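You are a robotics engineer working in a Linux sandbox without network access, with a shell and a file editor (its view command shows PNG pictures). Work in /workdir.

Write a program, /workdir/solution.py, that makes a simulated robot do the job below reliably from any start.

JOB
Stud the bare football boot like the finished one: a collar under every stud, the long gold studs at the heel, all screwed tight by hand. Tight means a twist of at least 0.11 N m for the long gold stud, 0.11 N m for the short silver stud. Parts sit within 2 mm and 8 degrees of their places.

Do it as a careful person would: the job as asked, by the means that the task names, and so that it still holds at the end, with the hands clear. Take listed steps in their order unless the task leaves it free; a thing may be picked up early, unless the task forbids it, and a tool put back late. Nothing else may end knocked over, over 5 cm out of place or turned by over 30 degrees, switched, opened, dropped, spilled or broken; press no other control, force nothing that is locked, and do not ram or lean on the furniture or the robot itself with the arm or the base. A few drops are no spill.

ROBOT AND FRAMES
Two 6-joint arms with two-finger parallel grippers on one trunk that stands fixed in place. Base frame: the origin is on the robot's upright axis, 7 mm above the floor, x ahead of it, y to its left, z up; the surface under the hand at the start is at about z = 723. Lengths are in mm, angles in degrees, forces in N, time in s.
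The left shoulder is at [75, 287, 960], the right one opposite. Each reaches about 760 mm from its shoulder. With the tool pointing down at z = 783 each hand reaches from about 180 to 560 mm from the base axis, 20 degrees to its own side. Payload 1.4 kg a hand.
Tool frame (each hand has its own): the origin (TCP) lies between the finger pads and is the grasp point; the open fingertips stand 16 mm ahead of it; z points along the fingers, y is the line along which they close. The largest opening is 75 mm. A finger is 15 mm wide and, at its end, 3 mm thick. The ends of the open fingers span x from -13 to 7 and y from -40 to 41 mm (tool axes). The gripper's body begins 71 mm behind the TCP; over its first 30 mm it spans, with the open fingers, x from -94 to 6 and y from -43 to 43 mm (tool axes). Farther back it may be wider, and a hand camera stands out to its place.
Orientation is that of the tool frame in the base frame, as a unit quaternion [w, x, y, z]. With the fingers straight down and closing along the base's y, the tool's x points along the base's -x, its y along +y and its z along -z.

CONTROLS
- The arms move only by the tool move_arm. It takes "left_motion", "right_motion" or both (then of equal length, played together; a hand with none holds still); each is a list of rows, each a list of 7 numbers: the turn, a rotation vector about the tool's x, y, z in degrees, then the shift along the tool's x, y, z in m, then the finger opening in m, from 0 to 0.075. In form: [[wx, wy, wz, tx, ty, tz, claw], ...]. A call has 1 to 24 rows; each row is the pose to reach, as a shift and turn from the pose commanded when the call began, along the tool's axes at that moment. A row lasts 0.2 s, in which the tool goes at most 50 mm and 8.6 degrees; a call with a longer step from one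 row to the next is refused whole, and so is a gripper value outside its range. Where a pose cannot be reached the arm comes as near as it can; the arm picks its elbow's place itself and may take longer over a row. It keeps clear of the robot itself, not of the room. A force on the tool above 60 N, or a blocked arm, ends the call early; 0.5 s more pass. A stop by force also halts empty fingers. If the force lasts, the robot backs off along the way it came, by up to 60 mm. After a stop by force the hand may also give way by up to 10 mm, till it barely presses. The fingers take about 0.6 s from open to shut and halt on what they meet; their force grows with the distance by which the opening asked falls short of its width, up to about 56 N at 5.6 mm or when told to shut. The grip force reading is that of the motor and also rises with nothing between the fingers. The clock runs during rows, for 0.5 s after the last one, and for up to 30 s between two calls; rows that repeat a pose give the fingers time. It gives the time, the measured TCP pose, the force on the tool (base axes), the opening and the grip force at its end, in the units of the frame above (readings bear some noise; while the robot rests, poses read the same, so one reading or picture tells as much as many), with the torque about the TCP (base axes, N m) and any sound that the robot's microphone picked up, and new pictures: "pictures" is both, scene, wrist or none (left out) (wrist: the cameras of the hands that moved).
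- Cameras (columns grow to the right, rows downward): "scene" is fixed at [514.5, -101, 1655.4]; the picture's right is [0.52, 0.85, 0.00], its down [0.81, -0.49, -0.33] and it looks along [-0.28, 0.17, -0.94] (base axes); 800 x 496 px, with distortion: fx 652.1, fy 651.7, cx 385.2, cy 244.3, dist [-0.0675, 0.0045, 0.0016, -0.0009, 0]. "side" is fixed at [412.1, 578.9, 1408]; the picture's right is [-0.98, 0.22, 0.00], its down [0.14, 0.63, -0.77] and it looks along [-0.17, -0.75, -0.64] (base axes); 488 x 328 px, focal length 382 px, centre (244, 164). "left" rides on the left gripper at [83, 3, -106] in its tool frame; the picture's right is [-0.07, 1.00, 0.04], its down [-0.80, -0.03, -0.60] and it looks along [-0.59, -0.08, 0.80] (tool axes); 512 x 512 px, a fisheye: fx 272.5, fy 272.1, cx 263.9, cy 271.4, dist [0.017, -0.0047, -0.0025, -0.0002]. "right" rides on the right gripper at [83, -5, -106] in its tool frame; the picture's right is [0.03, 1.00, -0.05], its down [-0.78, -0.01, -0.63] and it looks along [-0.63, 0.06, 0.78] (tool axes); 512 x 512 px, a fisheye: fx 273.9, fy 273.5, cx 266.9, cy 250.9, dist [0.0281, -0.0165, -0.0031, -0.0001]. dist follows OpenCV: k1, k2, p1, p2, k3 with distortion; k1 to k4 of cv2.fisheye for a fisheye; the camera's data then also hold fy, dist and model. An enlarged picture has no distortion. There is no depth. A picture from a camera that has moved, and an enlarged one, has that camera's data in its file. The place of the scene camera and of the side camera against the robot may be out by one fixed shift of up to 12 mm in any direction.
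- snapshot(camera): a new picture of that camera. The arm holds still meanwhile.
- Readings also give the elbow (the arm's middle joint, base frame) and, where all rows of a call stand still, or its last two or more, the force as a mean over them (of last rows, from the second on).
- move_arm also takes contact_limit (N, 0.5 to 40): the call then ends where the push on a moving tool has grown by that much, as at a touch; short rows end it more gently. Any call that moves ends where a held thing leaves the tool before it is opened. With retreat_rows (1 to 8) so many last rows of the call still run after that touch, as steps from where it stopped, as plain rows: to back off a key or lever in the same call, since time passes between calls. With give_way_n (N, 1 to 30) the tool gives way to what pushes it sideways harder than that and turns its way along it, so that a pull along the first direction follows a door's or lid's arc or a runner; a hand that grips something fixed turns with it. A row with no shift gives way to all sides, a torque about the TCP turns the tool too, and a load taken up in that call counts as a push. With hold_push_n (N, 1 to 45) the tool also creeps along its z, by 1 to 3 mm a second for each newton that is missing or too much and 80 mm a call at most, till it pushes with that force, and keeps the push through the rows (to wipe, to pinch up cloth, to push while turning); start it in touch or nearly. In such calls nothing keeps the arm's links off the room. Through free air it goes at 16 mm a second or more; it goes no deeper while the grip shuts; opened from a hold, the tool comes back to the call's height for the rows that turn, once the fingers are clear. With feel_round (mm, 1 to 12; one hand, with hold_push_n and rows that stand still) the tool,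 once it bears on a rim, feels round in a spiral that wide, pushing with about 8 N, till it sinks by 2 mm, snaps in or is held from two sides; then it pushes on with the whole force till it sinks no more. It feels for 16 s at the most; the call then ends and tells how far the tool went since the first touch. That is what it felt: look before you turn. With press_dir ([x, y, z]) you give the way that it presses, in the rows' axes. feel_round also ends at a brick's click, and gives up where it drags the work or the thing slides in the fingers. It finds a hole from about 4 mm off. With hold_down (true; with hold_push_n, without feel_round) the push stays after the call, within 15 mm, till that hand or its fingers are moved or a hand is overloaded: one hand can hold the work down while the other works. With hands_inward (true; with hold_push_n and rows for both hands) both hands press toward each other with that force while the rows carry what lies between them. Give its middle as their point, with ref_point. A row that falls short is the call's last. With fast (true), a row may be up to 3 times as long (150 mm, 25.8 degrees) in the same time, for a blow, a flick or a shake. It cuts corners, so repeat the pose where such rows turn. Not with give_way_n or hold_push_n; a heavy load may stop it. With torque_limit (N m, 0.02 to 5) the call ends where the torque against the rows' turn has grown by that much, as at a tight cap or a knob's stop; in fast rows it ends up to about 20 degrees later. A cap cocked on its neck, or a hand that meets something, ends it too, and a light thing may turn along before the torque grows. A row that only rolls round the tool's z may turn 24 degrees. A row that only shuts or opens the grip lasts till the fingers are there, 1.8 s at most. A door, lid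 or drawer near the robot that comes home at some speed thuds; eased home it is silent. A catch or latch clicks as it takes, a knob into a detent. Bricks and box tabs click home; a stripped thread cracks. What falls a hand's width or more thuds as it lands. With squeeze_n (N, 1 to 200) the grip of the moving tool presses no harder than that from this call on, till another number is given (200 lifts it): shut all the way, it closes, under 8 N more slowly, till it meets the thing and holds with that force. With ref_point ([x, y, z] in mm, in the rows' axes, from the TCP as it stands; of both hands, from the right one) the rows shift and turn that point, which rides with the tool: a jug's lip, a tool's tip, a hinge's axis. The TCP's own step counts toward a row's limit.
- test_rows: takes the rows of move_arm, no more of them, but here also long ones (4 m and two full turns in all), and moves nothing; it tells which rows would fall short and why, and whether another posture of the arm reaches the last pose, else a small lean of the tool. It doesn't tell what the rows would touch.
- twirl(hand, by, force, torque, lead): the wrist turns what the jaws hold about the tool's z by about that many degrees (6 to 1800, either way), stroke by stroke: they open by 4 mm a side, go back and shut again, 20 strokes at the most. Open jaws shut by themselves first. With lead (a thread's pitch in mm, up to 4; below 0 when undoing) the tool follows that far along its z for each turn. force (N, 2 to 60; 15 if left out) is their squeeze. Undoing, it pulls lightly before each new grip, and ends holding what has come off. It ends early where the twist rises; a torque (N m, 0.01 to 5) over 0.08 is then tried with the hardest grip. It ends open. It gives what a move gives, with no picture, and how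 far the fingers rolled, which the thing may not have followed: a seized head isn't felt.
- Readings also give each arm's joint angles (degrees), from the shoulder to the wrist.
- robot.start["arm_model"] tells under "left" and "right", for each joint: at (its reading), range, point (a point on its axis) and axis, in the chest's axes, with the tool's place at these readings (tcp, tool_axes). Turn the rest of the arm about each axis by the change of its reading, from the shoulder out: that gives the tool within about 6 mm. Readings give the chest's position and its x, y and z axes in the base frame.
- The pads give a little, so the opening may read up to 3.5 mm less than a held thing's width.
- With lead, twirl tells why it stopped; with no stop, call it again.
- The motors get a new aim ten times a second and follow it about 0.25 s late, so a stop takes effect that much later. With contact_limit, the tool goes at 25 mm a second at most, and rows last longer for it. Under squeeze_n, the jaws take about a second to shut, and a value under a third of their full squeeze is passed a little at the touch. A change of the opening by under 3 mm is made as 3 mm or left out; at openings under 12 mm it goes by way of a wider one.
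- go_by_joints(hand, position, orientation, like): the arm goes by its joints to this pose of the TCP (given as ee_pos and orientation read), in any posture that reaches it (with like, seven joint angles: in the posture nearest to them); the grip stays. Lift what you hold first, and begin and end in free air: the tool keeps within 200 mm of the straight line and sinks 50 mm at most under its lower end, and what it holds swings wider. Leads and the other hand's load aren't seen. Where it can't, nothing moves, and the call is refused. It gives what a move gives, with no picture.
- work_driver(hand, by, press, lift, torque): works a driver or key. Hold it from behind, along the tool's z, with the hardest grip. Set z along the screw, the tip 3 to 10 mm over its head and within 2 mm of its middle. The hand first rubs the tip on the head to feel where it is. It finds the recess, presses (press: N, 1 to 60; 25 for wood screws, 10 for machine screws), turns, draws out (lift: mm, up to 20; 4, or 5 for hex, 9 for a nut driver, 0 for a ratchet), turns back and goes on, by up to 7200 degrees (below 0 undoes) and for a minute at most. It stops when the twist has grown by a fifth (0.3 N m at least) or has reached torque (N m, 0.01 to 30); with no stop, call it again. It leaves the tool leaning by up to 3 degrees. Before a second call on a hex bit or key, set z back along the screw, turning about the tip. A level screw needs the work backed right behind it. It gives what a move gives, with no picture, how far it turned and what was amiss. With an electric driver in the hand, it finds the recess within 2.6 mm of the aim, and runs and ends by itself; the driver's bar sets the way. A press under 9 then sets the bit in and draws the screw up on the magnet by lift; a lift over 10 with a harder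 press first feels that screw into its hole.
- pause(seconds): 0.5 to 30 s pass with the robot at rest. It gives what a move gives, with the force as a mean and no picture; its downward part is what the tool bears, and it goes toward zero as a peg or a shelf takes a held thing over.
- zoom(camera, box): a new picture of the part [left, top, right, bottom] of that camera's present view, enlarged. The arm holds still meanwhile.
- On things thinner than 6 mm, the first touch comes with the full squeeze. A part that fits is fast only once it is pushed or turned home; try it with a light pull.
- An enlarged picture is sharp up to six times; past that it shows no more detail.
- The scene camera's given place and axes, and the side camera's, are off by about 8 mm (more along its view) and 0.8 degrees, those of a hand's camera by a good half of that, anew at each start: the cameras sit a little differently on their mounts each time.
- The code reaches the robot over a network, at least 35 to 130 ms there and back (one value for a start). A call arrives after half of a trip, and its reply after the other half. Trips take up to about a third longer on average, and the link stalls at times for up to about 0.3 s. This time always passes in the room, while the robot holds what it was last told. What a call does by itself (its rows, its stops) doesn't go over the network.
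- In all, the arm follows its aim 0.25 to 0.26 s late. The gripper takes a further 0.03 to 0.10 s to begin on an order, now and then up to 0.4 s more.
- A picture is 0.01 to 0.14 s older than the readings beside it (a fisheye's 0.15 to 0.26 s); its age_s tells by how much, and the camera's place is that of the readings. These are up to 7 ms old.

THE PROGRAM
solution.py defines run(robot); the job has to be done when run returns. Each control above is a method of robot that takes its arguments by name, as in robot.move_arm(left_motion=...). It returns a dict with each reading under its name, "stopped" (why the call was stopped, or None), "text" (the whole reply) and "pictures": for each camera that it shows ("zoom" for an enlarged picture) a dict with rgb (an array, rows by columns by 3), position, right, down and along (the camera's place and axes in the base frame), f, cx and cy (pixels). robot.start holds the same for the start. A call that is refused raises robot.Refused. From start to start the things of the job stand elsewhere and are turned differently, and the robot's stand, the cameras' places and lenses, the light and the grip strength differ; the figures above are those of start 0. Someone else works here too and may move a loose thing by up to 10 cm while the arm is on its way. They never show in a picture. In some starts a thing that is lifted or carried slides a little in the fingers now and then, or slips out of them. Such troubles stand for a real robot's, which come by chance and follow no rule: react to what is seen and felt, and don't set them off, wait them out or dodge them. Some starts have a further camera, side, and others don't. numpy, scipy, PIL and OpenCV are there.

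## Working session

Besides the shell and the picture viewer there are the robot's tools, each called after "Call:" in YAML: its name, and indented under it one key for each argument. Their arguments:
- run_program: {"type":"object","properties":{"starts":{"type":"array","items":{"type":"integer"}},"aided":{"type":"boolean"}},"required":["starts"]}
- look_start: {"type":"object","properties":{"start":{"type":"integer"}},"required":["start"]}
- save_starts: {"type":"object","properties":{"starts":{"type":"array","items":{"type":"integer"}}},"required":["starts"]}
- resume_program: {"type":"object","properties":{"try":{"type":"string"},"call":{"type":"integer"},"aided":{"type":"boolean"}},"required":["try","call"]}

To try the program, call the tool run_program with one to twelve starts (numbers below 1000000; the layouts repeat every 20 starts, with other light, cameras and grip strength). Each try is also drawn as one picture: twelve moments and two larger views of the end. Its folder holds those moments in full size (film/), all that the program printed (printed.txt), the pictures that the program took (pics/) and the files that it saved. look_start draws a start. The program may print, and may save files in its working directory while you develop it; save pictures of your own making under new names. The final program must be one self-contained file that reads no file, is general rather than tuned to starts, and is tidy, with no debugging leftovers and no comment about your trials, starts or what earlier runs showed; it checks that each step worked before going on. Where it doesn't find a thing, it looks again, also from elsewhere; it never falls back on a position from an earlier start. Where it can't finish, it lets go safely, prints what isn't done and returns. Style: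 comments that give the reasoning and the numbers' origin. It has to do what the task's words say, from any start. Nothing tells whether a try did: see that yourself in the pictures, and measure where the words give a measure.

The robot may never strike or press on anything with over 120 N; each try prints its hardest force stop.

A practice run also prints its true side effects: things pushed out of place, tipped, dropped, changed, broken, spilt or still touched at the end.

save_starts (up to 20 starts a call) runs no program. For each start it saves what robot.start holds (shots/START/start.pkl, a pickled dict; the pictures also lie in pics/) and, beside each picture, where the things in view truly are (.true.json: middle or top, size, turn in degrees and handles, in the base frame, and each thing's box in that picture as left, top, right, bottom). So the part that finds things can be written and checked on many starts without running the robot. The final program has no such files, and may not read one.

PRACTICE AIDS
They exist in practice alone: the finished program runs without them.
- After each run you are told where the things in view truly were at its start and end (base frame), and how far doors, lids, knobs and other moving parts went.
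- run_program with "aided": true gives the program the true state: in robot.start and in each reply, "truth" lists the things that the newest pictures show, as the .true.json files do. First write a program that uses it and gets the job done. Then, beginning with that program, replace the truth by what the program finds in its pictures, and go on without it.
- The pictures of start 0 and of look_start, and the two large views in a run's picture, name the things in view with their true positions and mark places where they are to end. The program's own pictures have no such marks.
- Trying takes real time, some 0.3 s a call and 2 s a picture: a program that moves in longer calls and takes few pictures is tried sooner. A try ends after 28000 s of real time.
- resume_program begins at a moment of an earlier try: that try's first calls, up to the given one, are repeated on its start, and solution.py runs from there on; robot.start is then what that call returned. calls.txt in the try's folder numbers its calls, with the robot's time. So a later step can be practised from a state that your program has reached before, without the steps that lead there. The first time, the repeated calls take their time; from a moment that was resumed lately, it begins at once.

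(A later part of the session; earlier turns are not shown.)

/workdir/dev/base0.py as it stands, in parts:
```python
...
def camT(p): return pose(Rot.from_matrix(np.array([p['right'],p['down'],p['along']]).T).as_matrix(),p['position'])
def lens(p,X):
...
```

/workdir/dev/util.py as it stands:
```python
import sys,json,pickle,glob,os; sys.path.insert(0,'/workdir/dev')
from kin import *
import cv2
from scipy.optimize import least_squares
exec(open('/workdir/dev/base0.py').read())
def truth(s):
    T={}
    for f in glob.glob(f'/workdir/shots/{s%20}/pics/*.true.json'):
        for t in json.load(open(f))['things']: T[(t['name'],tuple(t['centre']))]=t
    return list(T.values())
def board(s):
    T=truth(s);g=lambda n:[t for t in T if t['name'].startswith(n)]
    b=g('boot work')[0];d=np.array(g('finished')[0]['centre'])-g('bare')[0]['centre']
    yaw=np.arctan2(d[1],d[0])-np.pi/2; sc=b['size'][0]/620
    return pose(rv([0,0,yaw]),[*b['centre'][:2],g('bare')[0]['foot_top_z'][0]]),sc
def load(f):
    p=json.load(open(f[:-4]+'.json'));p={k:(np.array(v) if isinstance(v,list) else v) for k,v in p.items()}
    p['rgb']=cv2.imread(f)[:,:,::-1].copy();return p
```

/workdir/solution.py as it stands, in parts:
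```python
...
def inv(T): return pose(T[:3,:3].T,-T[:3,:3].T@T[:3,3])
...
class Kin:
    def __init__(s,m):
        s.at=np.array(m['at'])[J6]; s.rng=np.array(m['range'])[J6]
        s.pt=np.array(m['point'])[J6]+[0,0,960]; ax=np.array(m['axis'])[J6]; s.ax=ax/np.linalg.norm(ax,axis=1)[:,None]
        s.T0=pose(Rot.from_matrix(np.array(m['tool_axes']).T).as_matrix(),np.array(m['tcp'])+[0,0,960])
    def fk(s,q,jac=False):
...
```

```bash
cd /workdir; cat > dev/src/10_maths.py <<'E'
import itertools

import cv2
import numpy as np
from scipy.spatial import ConvexHull
from scipy.spatial.transform import Rotation

# ---------------------------------------------------------------------------------------------
# Poses. Lengths are mm and angles degrees; every function also takes arrays of its arguments.
# ---------------------------------------------------------------------------------------------

X, Y, Z = np.eye(3)


def norm(vectors):
    return np.linalg.norm(vectors, axis=-1)


def unit(vectors):
    return vectors / (norm(vectors)[..., None] + 1e-12)


def turn(vector):
    """The rotation matrix of a rotation vector."""
    vector = np.array(vector, float)
    return Rotation.from_rotvec(np.radians(vector).reshape(-1, 3)).as_matrix().reshape(vector.shape + (3,))


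def about(axis, angle):
    return turn(np.multiply.outer(angle, axis))


def turn_of(matrix):
    """The rotation vector of a rotation matrix."""
    flat = np.array(matrix).reshape(-1, 3, 3)
    return np.degrees(Rotation.from_matrix(flat).as_rotvec()).reshape(matrix.shape[:-1])


def pose(rotation=np.eye(3), position=(0, 0, 0)):
    rotation, position = np.asarray(rotation), np.asarray(position)
    result = np.zeros(np.broadcast_shapes(rotation.shape[:-2], position.shape[:-1]) + (4, 4))
    result[..., :3, :3], result[..., :3, 3], result[..., 3, 3] = rotation, position, 1
    return result


def shift(vector):
    return pose(position=vector)


def place_of(frame):
    return frame[..., :3, 3]


def axes_of(frame):
    return frame[..., :3, :3]


def inverse(frame):
    return np.linalg.inv(frame)


def carry(frame, points):
    """Points given in the frame, in the axes that the frame itself is given in."""
    points = np.asarray(points, float)
    origin = place_of(frame) if points.ndim == 1 else place_of(frame)[..., None, :]
    return points @ axes_of(frame).swapaxes(-1, -2) + origin


def nudge(frame, step):
    """The frame shifted by step[:3] and turned about its own origin by step[3:]."""
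    step = np.asarray(step, float)
    return pose(turn(step[..., 3:]) @ axes_of(frame), place_of(frame) + step[..., :3])


def step_between(frame, goal):
    """The step with which nudge takes the frame to the goal."""
    rotation = turn_of(axes_of(goal) @ axes_of(frame).swapaxes(-1, -2))
    return np.concatenate([place_of(goal) - place_of(frame), rotation], axis=-1)


def refine(misfit, prior, spread, start=None, rounds=4):
    """Robust least squares with a Gaussian prior: gives the best values and their covariance.

    misfit maps rows of values to rows of errors in standard deviations. Errors far beyond the
    usual ones count less and less, so that a wrong match does not drag the answer along.
    """
    values = np.array(prior if start is None else start, float)
    stiffness = np.linalg.inv(spread)
    probes = np.vstack([np.zeros(len(values)), 1e-4 * np.eye(len(values))])
    for _ in range(rounds):
        errors = misfit(values + probes)
        slope, error = (errors[1:] - errors[0]).T / 1e-4, errors[0]
        step = np.zeros(len(values))
        for _ in range(4):
            left = error + slope @ step
            weight = 1 / (1 + (left / max(2.0, 2 * np.median(np.abs(left)))) ** 2)
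            normal = stiffness + slope.T @ (slope * weight[:, None])
            step = -np.linalg.solve(normal, stiffness @ (values - prior) + slope.T @ (weight * error))
        values += step
    return values, np.linalg.inv(normal)


E
cat > dev/src/40_chain.py <<'E'
# ---------------------------------------------------------------------------------------------
# The arms' kinematics
# ---------------------------------------------------------------------------------------------

JOINTS = [0, 1, 3, 4, 5, 6]  # the third of the seven readings belongs to no joint


class Chain:
    """An arm as its model and its readings describe it, in the base frame."""

    def __init__(self, model, chest):
        self.zero = np.array(model["at"])[JOINTS]
        self.low, self.high = np.array(model["range"])[JOINTS].T
        self.points = np.array(model["point"])[JOINTS] + chest
        self.axes = unit(np.array(model["axis"])[JOINTS])
        self.tool = pose(turn(turn_of(np.array(model["tool_axes"]).T)), np.array(model["tcp"]) + chest)
        # Each joint as a 4 x 4 twist, for which Rodrigues' formula holds as for a plain turn.
        self.twists = np.zeros((6, 4, 4))
        self.twists[:, :3, :3] = np.cross(np.eye(3), self.axes[:, None])
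        self.twists[:, :3, 3] = np.cross(self.points, self.axes)

    def links(self, angles):
        """The tool's pose, and a point on each joint's axis and that axis' direction."""
        turned = np.radians(angles - self.zero)[..., None, None]
        moves = np.eye(4) + np.sin(turned) * self.twists + (1 - np.cos(turned)) * (self.twists @ self.twists)
        for joint in range(1, 6):
            moves[..., joint, :, :] = moves[..., joint - 1, :, :] @ moves[..., joint, :, :]
        points = (axes_of(moves) @ self.points[..., None])[..., 0] + place_of(moves)
        return moves[..., 5, :, :] @ self.tool, points, (axes_of(moves) @ self.axes[..., None])[..., 0]

    def forward(self, angles):
        return self.links(angles)[0]

    def slopes(self, angles, point=(0, 0, 0)):
        """The tool's pose, and the step of a point of the tool for a degree of each joint (columns)."""
        tool, points, axes = self.links(angles)
        levers = np.radians(np.cross(axes, carry(tool, point)[..., None, :] - points))
        return tool, np.concatenate([levers, axes], axis=-1).swapaxes(-1, -2)

    def solve(self, goals):
        """The joint angles for tool poses, whatever the joints' ranges; NaN where there are none."""
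        way = place_of(goals) - self.points[0]
        angles = np.zeros(goals.shape[:-2] + (6,)) + [0, 45, 75, 30, 90, 0]  # elbow up, wrist straight
        angles[..., 0] = np.degrees(np.arctan2(way[..., 1], way[..., 0]))
        weight = np.array([1, 1, 1, 4, 4, 4])  # a degree at the wrist moves the fingers by 4 mm
        for _ in range(18):
            tool, slopes = self.slopes(angles)
            error, slopes = step_between(tool, goals) * weight, slopes * weight[:, None]
            normal = slopes.swapaxes(-1, -2) @ slopes + 1e-3 * np.eye(6)
            step = np.linalg.solve(normal, slopes.swapaxes(-1, -2) @ error[..., None])[..., 0]
            step /= np.maximum(1, np.abs(step).max(-1, keepdims=True) / 25)
            angles = np.clip(angles + step, self.low - 5, self.high + 5)
        return np.where(norm(error)[..., None] < 0.02, angles, np.nan)

    def load(self, angles):
        """The torque of the arm's weight on each joint in N m. Rough masses do: it is only scaled."""
        tool, points, axes = self.links(angles)
        ends = np.concatenate([points, carry(tool, [-40, 0, -50])[..., None, :]], axis=-2)
        middles = (ends[..., :-1, :] + ends[..., 1:, :]) / 2
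        borne = np.triu(np.ones((6, 6))) * [0, 1.5, 1.0, 0.5, 0.4, 0.75] * 9.81e-3
        levers = borne @ middles - borne.sum(1)[:, None] * points
        return (np.cross(levers, -Z) * axes).sum(-1)


E
cat > dev/build.py <<'E'
import sys,glob
# usage: build.py [extra files...] -> solution.py ; always writes dev/lib.py (src only)
src=''.join(open(f).read() for f in sorted(glob.glob('/workdir/dev/src/*.py')))
open('/workdir/dev/lib.py','w').write(src)
if sys.argv[1:]!=['lib']:
    open('/workdir/solution.py','w').write((src+''.join(open(f).read() for f in sys.argv[1:])).rstrip()+'\n')
E
cat > dev/e5.py <<'E'
import pickle
np.set_printoptions(precision=2,suppress=True,linewidth=170)
DOWN=np.diag([-1.,1,-1])
FR=np.array([.45,1.3,.75,1.15,.8,.7])
class A:
    def __init__(s,r,h):
        s.r=r;s.h=h;s.c=Chain(r.start['arm_model'][h],np.array(r.start['chest position']));s.read(r.start);s.log=[]
    def read(s,st):
        s.st=st;w,*v=st[s.h+'_orientation'];s.T=pose(Rotation.from_quat(v+[w]).as_matrix(),st[s.h+'_ee_pos'])
        q=np.array(st[s.h+'_joint angles'])[JOINTS];T,J=s.c.slopes(q);J=J[:3]/.12
        s.q=q+np.linalg.solve(J.T@J+np.eye(6)/.03**2,J.T@(s.T-T)[:3,3]/.12)
    def send(s,qs,tag,**kw):
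        Ts=s.c.forward(np.array(qs));D=inverse(s.C)@Ts;q0=s.q
        rows=np.c_[turn_of(axes_of(D)),place_of(D)/1000,np.full(len(D),.03)]
        s.read(s.r.move_arm(**{s.h+'_motion':rows.tolist()}));s.C=Ts[-1]
        s.log.append(dict(tag=tag,qs=np.array(qs),q0=q0,q=s.q,w=np.r_[s.st[s.h+'_contact_force'],s.st[s.h+'_moment']],t=s.st['time'],text=s.st['text'],**kw))
    def go(s,q,mode):
        d=q-s.q;st=step_between(s.c.forward(s.q),s.c.forward(q));n=min(20,int(max(norm(st[:3])/20,norm(st[3:])/3.2))+3)
        u=np.arange(1,n+1)/n;u=u*u*(3-2*u);ff=FR*np.tanh(d/.2)
        qs=list(s.q+d*u[:,None]+ff)+[q+ff]*mode+[q]
        s.send(qs,'go',mode=mode,goal=q)
def run(robot):
    rng=np.random.default_rng(int(robot.start['right_ee_pos'][0]*10))
    for h,sg in(('left',1),('right',-1)):
        p=robot.start[h+'_ee_pos']
        r=robot.go_by_joints(hand=h,position=[p[0],p[1],1030],orientation=[.174,0,.985,0]);print(r['text'][-300:])
        r=robot.go_by_joints(hand=h,position=[330,290*sg,1040],orientation=[.174,0,.985,0])
    a=A(robot,'right');a.read(r);a.C=pose(Rotation.from_quat([0,.985,0,.174]).as_matrix(),[330,-290,1040])
    print(a.q-a.c.solve(a.C))
    thr=np.array([[1.2,1.2],[2.3,1.8],[1.55,1.35],[1.65,1.65],[1.4,1.4],[1,1]]);gain=np.array([.45,.55,.55,.4,.35,.5])
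    k=0
    while k<36:
        T=pose(about(Z,rng.uniform(-20,50))@about(Y,-rng.uniform(30,60))@DOWN,[rng.uniform(420,600),rng.uniform(-260,-60),rng.uniform(980,1010)])
        q=a.c.solve(T)
        st=step_between(a.T,T)
        if not (np.all(q>a.c.low+8) and np.all(q<a.c.high-8)) or norm(st[3:])>55: continue
        a.go(q,k%3);k+=1
        for it in range(8):
            d=q-a.q;d[np.abs(d)<.04]=0;sg=(d>0).astype(int);th=thr[range(6),sg]
            amp=np.sign(d)*(th+np.minimum(np.abs(d),.6)/gain)
            while norm(step_between(a.C,a.c.forward(a.q+amp))[3:])>7.5 or norm(step_between(a.C,a.c.forward(a.q+amp))[:3])>44 or norm(step_between(a.T,a.c.forward(a.q+amp))[3:])>8 or norm(step_between(a.T,a.c.forward(a.q+amp))[:3])>47:
                j=rng.integers(6);amp[j]=0;d[j]=0
            q0=a.q;a.send([q0+amp,q0+d],'pulse',d=d,amp=amp,goal=q)
            thr[range(6),sg]+=.2*(np.minimum(np.abs(d),.6)-(a.q-q0)*np.sign(d))/gain
    print(thr.T)
    pickle.dump(a.log,open('log.pkl','wb'))
E
python3 dev/build.py dev/e5.py; cat > /tmp/t.py <<'E'
from lib import *
import pickle,time
st=pickle.load(open('shots/0/start.pkl','rb'));print([k for k in st])
c=Chain(st['arm_model']['right'],np.array(st['chest position']))
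rng=np.random.default_rng(0);q=rng.uniform([-30,-10,30,-80,25,-110],[70,100,150,80,155,110],(1000,6))
T=c.forward(q);t=time.time();q2=c.solve(T);print(time.time()-t,np.mean(np.abs(q2-q).max(1)<.1),np.isnan(q2[:,0]).mean())
ok=(T[:,2,2]<-.3)&(T[:,0,3]>200)&(T[:,2,3]>720);print(np.mean(np.abs(q2-q).max(1)[ok]<.1));t=time.time();c.solve(T[0]);print(time.time()-t,c.load(q[0]))
E
dev/py /tmp/t.py
```

```text
['stopped', 'text', 'time', 'left_ee_pos', 'left_orientation', 'left_contact_force', 'left_moment', 'left_grip_width', 'left_grip_force', 'left_joint angles', 'left_elbow', 'right_ee_pos', 'right_orientation', 'right_contact_force', 'right_moment', 'right_grip_width', 'right_grip_force', 'right_joint angles', 'right_elbow', 'chest position', 'chest axes', 'pictures', 'arm_model']
0.0845801830291748 0.966 0.034
0.9859649122807017
0.002459287643432617 [ 0.          5.70306913  2.73735499 -0.74184364  0.36678877  0.00571277]
```

Call:
run_program:
  starts: [0,2,9]
  aided: true

```text
start 0: the program ran to its end; ended at 395 s after 328 calls; force stops 0; side effects: none; picture: runs/007_start0/film.png
truly, at the start (base frame, mm): stud collar middle [343.0, 180.0, 742.0], turned -97.0 degrees; stud collar middle [336.0, 126.0, 742.0], turned -97.0 degrees; stud collar middle [329.0, 72.0, 742.0], turned -97.0 degrees; stud collar middle [397.0, 173.0, 742.0], turned -97.0 degrees; stud collar middle [390.0, 119.0, 742.0], turned -97.0 degrees; stud collar middle [383.0, 66.0, 742.0], turned -97.0 degrees; long gold stud middle [311.0, -54.0, 738.0], turned 3.0 degrees; long gold stud middle [288.0, -174.0, 738.0], turned -48.0 degrees; short silver stud middle [387.0, -4.0, 738.0], turned 84.0 degrees; short silver stud middle [300.0, -93.0, 738.0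], turned -96.0 degrees; short silver stud middle [374.0, -149.0, 738.0], turned 73.0 degrees; short silver stud middle [386.0, -196.0, 738.0], turned 112.0 degrees; bare football boot middle [488.0, -111.0, 810.0], turned -97.0 degrees; boot work board middle [433.0, 44.0, 734.0], turned -97.0 degrees; finished football boot middle [527.0, 197.0, 821.0], turned -97.0 degrees
truly, at the end (base frame, mm): stud collar middle [343.0, 180.0, 742.0], turned -97.0 degrees; stud collar middle [336.0, 126.0, 742.0], turned -97.0 degrees; stud collar middle [329.0, 72.0, 742.0], turned -97.0 degrees; stud collar middle [397.0, 173.0, 742.0], turned -97.0 degrees; stud collar middle [390.0, 119.0, 742.0], turned -97.0 degrees; stud collar middle [383.0, 66.0, 742.0], turned -97.0 degrees; long gold stud middle [311.0, -54.0, 738.0], turned 3.0 degrees; long gold stud middle [288.0, -174.0, 738.0], turned -48.0 degrees; short silver stud middle [387.0, -4.0, 738.0], turned 84.0 degrees; short silver stud middle [300.0, -93.0, 738.0], turned -96.0 degrees; short silver stud middle [374.0, -149.0, 738.0], turned 73.0 degrees; short silver stud middle [386.0, -196.0, 738.0], turned 112.0 degrees; bare football boot middle [488.0, -111.0, 810.0], turned -97.0 degrees; finished football boot middle [527.0, 197.0, 821.0], turned -97.0 degrees; boot work board middle [433.0, 44.0, 734.0], turned -97.0 degrees
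e: [0.4, 0.4, 0.7]
right_moment: [0.01, 0.0, 0.01]
right_grip_width: 75.0
right_grip_force: 0.0
right_joint angles: [39.5, 8.3, 0.0, 84.6, 86.8, 90.8, 39.0]
right_elbow: [105.0, -262.9, 1221.0]
chest position: [-0.0, -0.0, 960.0]
chest axes: [[1.0, 0.0, 0.0001], [0.0, 1.0, 0.0], [-0.0001, 0.0, 1.0]]
 [2.6, 0.8, 4.2]
right_moment: [0.03, 0.08, 0.09]
right_grip_width: 75.0
right_grip_force: 0.1
right_joint angles: [46.7, -4.1, 0.0, 95.6, 77.0, 101.6, 43.9]
right_elbow: [61.0, -299.0, 1223.1]
chest position: [-0.0, -0.0, 960.0]
chest axes: [[1.0, 0.0, 0.0001], [0.0, 1.0, 0.0], [-0.0001, 0.0, 1.0]]
[ 0.42  0.84 -0.82  1.02  1.93  3.57]
[[1.04 2.27 1.4  1.91 1.33 1.19]
 [0.8  1.18 1.6  1.15 1.49 1.07]]

start 2: the program ran to its end; ended at 420 s after 328 calls; force stops 0; side effects: none; picture: runs/007_start2/film.png
truly, at the start (base frame, mm): stud collar middle [321.0, 116.0, 746.0], turned -101.0 degrees; stud collar middle [310.0, 63.0, 746.0], turned -101.0 degrees; stud collar middle [299.0, 11.0, 746.0], turned -101.0 degrees; stud collar middle [373.0, 105.0, 746.0], turned -101.0 degrees; stud collar middle [363.0, 53.0, 746.0], turned -101.0 degrees; stud collar middle [352.0, 0.0, 746.0], turned -101.0 degrees; long gold stud middle [261.0, -97.0, 741.0], turned 56.0 degrees; long gold stud middle [340.0, -226.0, 741.0], turned -31.0 degrees; short silver stud middle [278.0, -26.0, 741.0], turned -114.0 degrees; short silver stud middle [289.0, -153.0, 750.0], turned -101.0 degrees; short silver stud middle [226.0, -218.0, 741.0], turned 53.0 degrees; short silver stud middle [226.0, -269.0, 741.0], turned -100.0 degrees; bare football boot middle [443.0, -182.0, 813.0], turned -101.0 degrees; finished football boot middle [503.0, 119.0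, 824.0], turned -101.0 degrees; boot work board middle [400.0, -24.0, 737.0], turned -101.0 degrees
truly, at the end (base frame, mm): stud collar middle [321.0, 116.0, 746.0], turned -101.0 degrees; stud collar middle [310.0, 63.0, 746.0], turned -101.0 degrees; stud collar middle [299.0, 11.0, 746.0], turned -101.0 degrees; stud collar middle [373.0, 105.0, 746.0], turned -101.0 degrees; stud collar middle [363.0, 53.0, 746.0], turned -101.0 degrees; stud collar middle [352.0, 0.0, 746.0], turned -101.0 degrees; long gold stud middle [261.0, -97.0, 741.0], turned 56.0 degrees; long gold stud middle [340.0, -226.0, 741.0], turned -31.0 degrees; short silver stud middle [278.0, -26.0, 741.0], turned -114.0 degrees; short silver stud middle [289.0, -153.0, 750.0], turned -101.0 degrees; short silver stud middle [226.0, -218.0, 741.0], turned 53.0 degrees; short silver stud middle [226.0, -269.0, 741.0], turned -100.0 degrees; bare football boot middle [443.0, -182.0, 813.0], turned -101.0 degrees; boot work board middle [400.0, -24.0, 737.0], turned -101.0 degrees; finished football boot middle [503.0, 119.0, 824.0], turned -101.0 degrees
-1.2, 0.1, -0.6]
right_moment: [-0.01, -0.04, -0.03]
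right_grip_width: 75.1
right_grip_force: 0.0
right_joint angles: [25.0, 5.8, 0.0, 87.0, 87.0, 90.2, 24.5]
right_elbow: [102.1, -280.0, 1223.1]
chest position: [0.0, 0.0, 959.8]
chest axes: [[1.0, 0.0, 0.0001], [0.0, 1.0, 0.0], [-0.0001, 0.0, 1.0]]
: [1.4, 0.0, 4.8]
right_moment: [-0.02, 0.04, 0.07]
right_grip_width: 75.1
right_grip_force: 0.1
right_joint angles: [30.5, -9.8, 0.0, 100.4, 74.4, 98.2, 28.2]
right_elbow: [38.9, -312.9, 1219.8]
chest position: [0.0, 0.0, 959.8]
chest axes: [[1.0, 0.0, 0.0001], [0.0, 1.0, 0.0], [-0.0001, 0.0, 1.0]]
[ 0.45 -0.49  1.05  0.76  1.82  2.88]
[[0.71 1.82 1.87 1.61 0.76 0.93]
 [0.74 1.46 1.11 1.12 0.7  0.78]]

start 9: the program ran to its end; ended at 416 s after 328 calls; force stops 0; side effects: none; picture: runs/007_start9/film.png
truly, at the start (base frame, mm): stud collar middle [293.0, 12.0, 754.0], turned 53.0 degrees; stud collar middle [287.0, -42.0, 754.0], turned -96.0 degrees; stud collar middle [281.0, -96.0, 754.0], turned -96.0 degrees; stud collar middle [347.0, 6.0, 754.0], turned -96.0 degrees; stud collar middle [341.0, -48.0, 754.0], turned -96.0 degrees; stud collar middle [335.0, -102.0, 754.0], turned -96.0 degrees; long gold stud middle [331.0, -224.0, 750.0], turned 17.0 degrees; long gold stud middle [317.0, -380.0, 750.0], turned 140.0 degrees; short silver stud middle [282.0, -134.0, 750.0], turned 140.0 degrees; short silver stud middle [353.0, -278.0, 750.0], turned 86.0 degrees; short silver stud middle [238.0, -306.0, 750.0], turned 132.0 degrees; short silver stud middle [302.0, -414.0, 750.0], turned -64.0 degrees; bare football boot middle [442.0, -278.0, 822.0], turned -96.0 degrees; boot work board middle [385.0, -122.0, 746.0], turned -96.0 degrees; finished football boot middle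 [477.0, 31.0, 833.0], turned -96.0 degrees
truly, at the end (base frame, mm): stud collar middle [293.0, 12.0, 754.0], turned 53.0 degrees; stud collar middle [287.0, -42.0, 754.0], turned -96.0 degrees; stud collar middle [281.0, -96.0, 754.0], turned -96.0 degrees; stud collar middle [347.0, 6.0, 754.0], turned -96.0 degrees; stud collar middle [341.0, -48.0, 754.0], turned -96.0 degrees; stud collar middle [335.0, -102.0, 754.0], turned -96.0 degrees; long gold stud middle [331.0, -224.0, 750.0], turned 17.0 degrees; long gold stud middle [317.0, -380.0, 750.0], turned 140.0 degrees; short silver stud middle [282.0, -134.0, 750.0], turned 140.0 degrees; short silver stud middle [353.0, -278.0, 750.0], turned 86.0 degrees; short silver stud middle [238.0, -306.0, 750.0], turned 132.0 degrees; short silver stud middle [302.0, -414.0, 750.0], turned -64.0 degrees; finished football boot middle [477.0, 31.0, 833.0], turned -96.0 degrees; bare football boot middle [442.0, -278.0, 822.0], turned -96.0 degrees; boot work board middle [385.0, -122.0, 746.0], turned -96.0 degrees
-0.1, 0.1]
right_moment: [0.02, -0.02, 0.0]
right_grip_width: 75.1
right_grip_force: 0.1
right_joint angles: [0.0, 7.9, 0.0, 119.0, 53.7, 89.9, -0.6]
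right_elbow: [116.2, -299.8, 1221.9]
chest position: [-0.3, -0.1, 959.9]
chest axes: [[1.0, 0.0, 0.0002], [0.0, 1.0, 0.0001], [-0.0002, -0.0001, 1.0]]
0, 0.2, -1.0]
right_moment: [-0.01, -0.21, 0.06]
right_grip_width: 75.1
right_grip_force: 0.1
right_joint angles: [-0.2, -15.1, 0.0, 105.7, 65.3, 89.8, -0.6]
right_elbow: [11.2, -300.0, 1215.0]
chest position: [-0.3, -0.1, 959.9]
chest axes: [[1.0, 0.0, 0.0002], [0.0, 1.0, 0.0], [-0.0002, 0.0, 1.0]]
[-0.45 -0.72  1.44 -0.93 -0.9  -1.03]
[[0.73 1.86 2.43 0.99 1.2  0.95]
 [0.81 1.79 1.18 1.61 1.09 0.95]]
```

```bash
cd /workdir; cat > /tmp/t.py <<'E'
from lib import *
import pickle
np.set_printoptions(precision=2,suppress=True,linewidth=170)
for s in (0,2,9):
    st=pickle.load(open(f'shots/{s}/start.pkl','rb'));c=Chain(st['arm_model']['right'],np.array(st['chest position']))
    L=pickle.load(open(f'runs/007_start{s}/log.pkl','rb'))
    print('start',s)
    for m in range(3):
        G=[l for l in L if l['tag']=='go' and l['mode']==m]
        e=np.array([(l['q']-l['goal']) for l in G]);sg=np.sign([l['goal']-l['q0'] for l in G])
        print(' mode',m,'bias',e.mean(0),'over',(e*sg).mean(0),'sd',(e-e.mean(0)-sg*(e*sg).mean(0)).std(0))
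    E=np.array([l['q']-l['goal'] for l in L]).reshape(-1,9,6)
    P=np.array([norm(step_between(c.forward(l['q']),c.forward(l['goal']))[:3]) for l in L]).reshape(-1,9)
    print(' mm',np.median(P,0));print(' last',np.median(abs(E[:,-3:]),(0,1)))
    Pp=[l for l in L if l['tag']=='pulse']
    d=np.array([l['q']-l['q0'] for l in Pp]);a=np.array([l['amp'] for l in Pp])
    print(' unpulsed move',[round(d[a[:,j]==0,j].std(),2) for j in range(6)])
    tau=np.array([c.slopes(l['q'])[1].T@(l['w']*[57.3e-3,57.3e-3,57.3e-3,1,1,1]) for l in Pp]);print(' tau',tau.mean(0),tau.std(0))
    print(' dt',np.percentile(np.diff([l['t'] for l in L]),[10,50,75]),set(x for l in L for x in l['text'].split('\n') if not x.startswith(('time','left','right','chest'))))
for l in L[9:27]: print(l['q']-l['goal'],l.get('amp'))
E
dev/py /tmp/t.py
```

```text
start 0
 mode 0 bias [-0.08  0.02  0.06  0.22 -0.2  -0.18] over [-0.22 -0.13 -0.5  -0.42 -0.39 -0.36] sd [0.07 0.21 0.14 0.32 0.28 0.2 ]
 mode 1 bias [ 0.    0.08 -0.09  0.31  0.03  0.07] over [-0.14  0.21 -0.12  0.01 -0.32 -0.2 ] sd [0.08 0.18 0.28 0.22 0.12 0.09]
 mode 2 bias [ 0.01  0.22 -0.13  0.32  0.04 -0.  ] over [-0.07  0.04 -0.18  0.08 -0.15 -0.08] sd [0.08 0.13 0.24 0.2  0.13 0.07]
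 mm [2.75 1.82 1.28 1.1  1.02 0.91 0.85 0.76 0.66]
 last [0.03 0.04 0.05 0.04 0.02 0.03]
 unpulsed move [np.float64(0.04), np.float64(0.02), np.float64(0.04), np.float64(0.04), np.float64(0.03), np.float64(0.03)]
 tau [-0.02  0.26  0.4   0.21  0.01 -0.  ] [0.28 0.49 0.78 0.53 0.09 0.05]
 dt [0.9 1.  1. ] set()
start 2
 mode 0 bias [ 0.09  0.04  0.2  -0.02  0.21  0.18] over [-0.07 -0.17 -0.57 -0.43 -0.34 -0.25] sd [0.08 0.26 0.14 0.36 0.15 0.08]
 mode 1 bias [ 0.02 -0.05  0.18  0.   -0.01  0.02] over [-0.03 -0.   -0.24 -0.01 -0.03  0.05] sd [0.06 0.16 0.35 0.34 0.18 0.11]
 mode 2 bias [ 0.05  0.02  0.18  0.03 -0.05 -0.01] over [ 0.03 -0.03 -0.27  0.04 -0.02  0.08] sd [0.06 0.16 0.25 0.28 0.15 0.12]
 mm [2.29 1.77 1.21 1.13 1.06 1.21 1.07 0.78 0.73]
 last [0.04 0.04 0.09 0.04 0.03 0.03]
 unpulsed move [np.float64(0.04), np.float64(0.02), np.float64(0.15), np.float64(0.02), np.float64(0.03), np.float64(0.02)]
 tau [-0.03 -0.03 -0.13 -0.1   0.01 -0.  ] [0.28 0.55 0.87 0.61 0.09 0.06]
 dt [1.  1.  1.1] set()
start 9
 mode 0 bias [ 0.   -0.    0.22  0.07 -0.04 -0.02] over [-0.03 -0.14 -0.58 -0.46 -0.41 -0.28] sd [0.11 0.27 0.28 0.25 0.14 0.13]
 mode 1 bias [-0.03 -0.03  0.22  0.02  0.01  0.04] over [-0.05  0.15 -0.32 -0.06 -0.12 -0.1 ] sd [0.1  0.17 0.22 0.13 0.16 0.14]
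 mode 2 bias [-0.02  0.    0.42 -0.09 -0.01 -0.  ] over [-0.02  0.06 -0.53  0.11 -0.06  0.06] sd [0.05 0.25 0.35 0.32 0.15 0.12]
 mm [2.93 1.77 0.98 1.04 0.78 0.7  0.66 0.62 0.6 ]
 last [0.04 0.05 0.04 0.03 0.03 0.03]
 unpulsed move [np.float64(0.05), np.float64(0.03), np.float64(0.04), np.float64(0.04), np.float64(0.04), np.float64(0.03)]
 tau [ 0.06 -0.13 -0.26 -0.16 -0.02  0.01] [0.25 0.46 0.78 0.52 0.09 0.05]
 dt [1.  1.  1.1] set()
[-0.11 -0.26 -0.06 -0.12 -0.31  0.1 ] None
[ 0.04  0.33  0.05  0.    0.07 -0.09] [ 1.18  2.01  1.46  1.88  2.22 -1.2 ]
[ 0.05 -0.06  0.05 -0.1  -0.03  0.01] [-0.96 -2.58 -1.67  0.   -1.56  1.17]
[ 0.01  0.2   0.02 -0.01  0.08  0.01] [-0.98  1.54 -1.68  1.85  0.    0.  ]
[ 0.06 -0.07  0.06 -0.09 -0.    0.  ] [ 0.   -2.34  0.    0.   -1.57  0.  ]
[-0.02  0.06  0.06 -0.1   0.09  0.  ] [-1.03  1.48 -1.72  1.81  0.    0.  ]
[-0.06 -0.06  0.04  0.09 -0.03  0.01] [ 0.   -2.05 -1.74  1.89 -1.62  0.  ]
[ 0.1   0.01  0.01  0.08 -0.02  0.  ] [ 1.05  1.45  0.   -1.71  0.    0.  ]
[ 0.02  0.    0.02 -0.2  -0.03  0.01] [-1.12  0.    0.   -1.71  0.    0.  ]
[-0.02  0.27  0.56 -0.18 -0.07  0.06] None
[ 0.06  0.09 -0.09  0.15 -0.07 -0.04] [ 0.   -2.4  -2.66  2.05  1.5  -1.08]
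[ 0.05 -0.03  0.05  0.11  0.24  0.06] [-1.03 -2.11  1.48 -1.79  1.53  1.07]
[-0.01 -0.02  0.05  0.11 -0.14  0.05] [-1.02  0.   -1.71 -1.76 -2.01 -1.06]
[ 0.01 -0.02  0.05  0.11 -0.05 -0.05] [ 0.    0.   -1.72 -1.8   1.61 -1.07]
[-0.04 -0.02  0.06  0.02  0.03  0.06] [ 0.    0.   -1.74 -1.85  1.37  1.06]
[-0.08  0.01  0.01  0.04 -0.05  0.05] [ 0.96  0.   -1.78  0.    0.   -1.06]
[ 0.02 -0.01  0.06  0.01  0.05 -0.05] [ 1.08  0.    0.   -1.69  1.36 -1.08]
[ 0.   -0.01  0.03  0.06 -0.15  0.05] [ 0.    0.   -1.78  0.   -1.38  1.03]
```

```bash
cd /workdir; cat > /tmp/t.py <<'E'
from util import *
# pixel convention: register zoom onto parent picture
for s in (0,10):
  fs=sorted(glob.glob(f'runs/006_start{s}/pics/*.png'));n=0
  for i,f in enumerate(fs):
    if 'zoom' not in f: continue
    z=load(f)
    for g in fs[:i][::-1]:
        if 'zoom' in g: continue
        p=json.load(open(g[:-4]+'.json'))
        if np.linalg.norm(z['position']-p['position'])<1: break
    else: continue
    p=load(g);H,W=z['rgb'].shape[:2];U,V=np.meshgrid(np.arange(W),np.arange(H))
    X=np.c_[(U.ravel()-z['cx'])/z['f'],(V.ravel()-z['cy'])/z.get('fy',z['f']),np.ones(U.size)]@camT(z)[:3,:3].T@camT(p)[:3,:3]
    uv=lens(p,X).reshape(H,W,2).astype(np.float32);w=cv2.remap(p['rgb'],uv[...,0],uv[...,1],cv2.INTER_CUBIC)
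    k=z['f']/p['f'];a=cv2.GaussianBlur(z['rgb'].mean(2).astype(np.float32),(0,0),k*.6);b=w.mean(2).astype(np.float32)
    try: cc,M=cv2.findTransformECC(a,b,np.eye(2,3,dtype=np.float32),cv2.MOTION_AFFINE)
    except: continue
    print(f[-12:],g[-13:],round(k,2),round(cc,3),(M@[W/2,H/2,1]-[W/2,H/2])/k,(M[:,:2]-np.eye(2)).ravel()*100,z.get('age_s'),p.get('age_s'))
print({k:v for k,v in z.items() if k!='rgb'})
E
dev/py /tmp/t.py
```

```text
006_zoom.png 000_scene.png 5.97 0.971 [ 0.58 -0.65] [-2.79  1.93  0.53  0.02] 0.094 0.093
007_zoom.png 000_scene.png 5.93 0.898 [-0.19 -0.33] [ 1.61 -0.18  0.27 -1.44] 0.121 0.093
008_zoom.png 000_scene.png 5.78 0.976 [-0.52 -0.45] [ 0.55 -0.01 -0.1  -0.15] 0.104 0.093
009_zoom.png 000_scene.png 5.92 0.99 [-0.35 -0.44] [ 0.2  -0.06  0.15  0.24] 0.121 0.093
010_zoom.png 000_scene.png 6.04 0.699 [-0.12 -0.08] [-0.31  0.09 -2.62 -6.37] 0.091 0.093
011_zoom.png 000_scene.png 5.98 0.771 [-0.32  0.19] [-0.72 -0.8  -1.02 -1.65] 0.118 0.093
012_zoom.png 000_scene.png 6.03 0.884 [-0.32 -0.23] [-0.41 -0.31 -0.08 -0.14] 0.092 0.093
015_zoom.png /013_left.png 2.6 0.993 [-0.59 -0.31] [ 0.08  0.    0.09 -0.01] 0.18 0.196
019_zoom.png /018_left.png 4.09 0.995 [-0.62  0.45] [ 0.78  0.14 -0.37  1.81] 0.166 0.193
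021_zoom.png /020_left.png 5.81 0.994 [-0.44  0.33] [ 1.38  0.18 -0.05  1.86] 0.168 0.184
053_zoom.png 000_scene.png 1.5 0.784 [0.02 0.05] [-0.11 -0.2  -0.2   0.22] 0.095 0.093
054_zoom.png 000_scene.png 4.94 0.855 [-0.66 -0.36] [ 0.01 -0.   -0.06 -0.83] 0.111 0.093
060_zoom.png 058_right.png 2.62 0.989 [-0.56 -0.39] [ 0.02  0.04  0.14 -0.15] 0.183 0.2
062_zoom.png 061_right.png 4.11 0.992 [-0.67 -0.33] [ 0.29 -0.01 -0.09  0.31] 0.198 0.214
064_zoom.png 063_right.png 5.83 0.991 [-0.65 -0.24] [-0.03  0.15 -0.43 -0.14] 0.186 0.203
093_zoom.png 000_scene.png 1.51 0.687 [-0.01 -0.23] [ 0.03 -0.56  0.23  0.57] 0.092 0.093
094_zoom.png 000_scene.png 4.97 0.585 [-1.57 -0.19] [-0.11  1.43 -0.76  0.54] 0.099 0.093
006_zoom.png 000_scene.png 5.96 0.996 [-0.21 -0.39] [-0.26 -0.06 -0.24 -0.06] 0.121 0.128
007_zoom.png 000_scene.png 5.93 0.919 [-0.19 -0.28] [-0.77  0.06 -1.19 -0.02] 0.137 0.128
008_zoom.png 000_scene.png 5.83 0.715 [-6.46 -2.  ] [ 11.   -28.69  12.2  -14.39] 0.131 0.128
009_zoom.png 000_scene.png 5.93 0.978 [-0.22 -0.43] [0.24 0.34 0.16 0.22] 0.114 0.128
010_zoom.png 000_scene.png 6.03 0.982 [-0.29 -0.35] [ 0.03 -0.15 -0.02  0.1 ] 0.108 0.128
011_zoom.png 000_scene.png 6.0 0.867 [-0.26 -0.33] [-0.38 -0.22 -0.03 -0.36] 0.111 0.128
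012_zoom.png 000_scene.png 6.0 0.958 [-0.39 -0.37] [-0.21  0.02  0.08 -0.07] 0.138 0.128
015_zoom.png /013_left.png 2.58 0.995 [-0.52 -0.64] [ 0.02 -0.08 -0.07 -0.16] 0.204 0.188
019_zoom.png /018_left.png 4.07 0.994 [-0.62  0.01] [ 0.43  0.26 -0.77 -0.09] 0.196 0.202
021_zoom.png /020_left.png 5.78 0.994 [-0.5  -0.19] [ 0.22 -0.02  0.21  1.06] 0.206 0.189
053_zoom.png 000_scene.png 1.51 0.567 [-17.09  -9.71] [-14.38  -1.32  -7.95  -0.7 ] 0.122 0.128
054_zoom.png 000_scene.png 4.99 0.547 [-0.45 -0.82] [-0.41 -0.08 -0.83 -0.32] 0.139 0.128
060_zoom.png 058_right.png 2.6 0.99 [-0.62 -0.4 ] [ 0.11 -0.07  0.07  0.32] 0.192 0.198
062_zoom.png 061_right.png 4.09 0.992 [-0.65 -0.3 ] [0.38 0.26 0.1  1.45] 0.2 0.217
065_zoom.png 063_right.png 5.81 0.989 [-0.51  0.01] [ 0.59 -0.16 -0.12  0.7 ] 0.209 0.203
095_zoom.png 000_scene.png 1.51 0.707 [-0.12  1.24] [ 0.34 -0.06 -0.22 -0.98] 0.123 0.128
096_zoom.png 000_scene.png 4.97 0.672 [ 2.76 -0.09] [-25.05 -40.5  -13.39 -22.65] 0.116 0.128
{'position': array([ 717.4,  292.3, 1646.7]), 'right': array([-0.66,  0.75,  0.  ]), 'down': array([ 0.62,  0.55, -0.57]), 'along': array([-0.42, -0.37, -0.82]), 'f': 3296.8, 'cx': 836.7, 'cy': 405.8, 'age_s': 0.116}
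```

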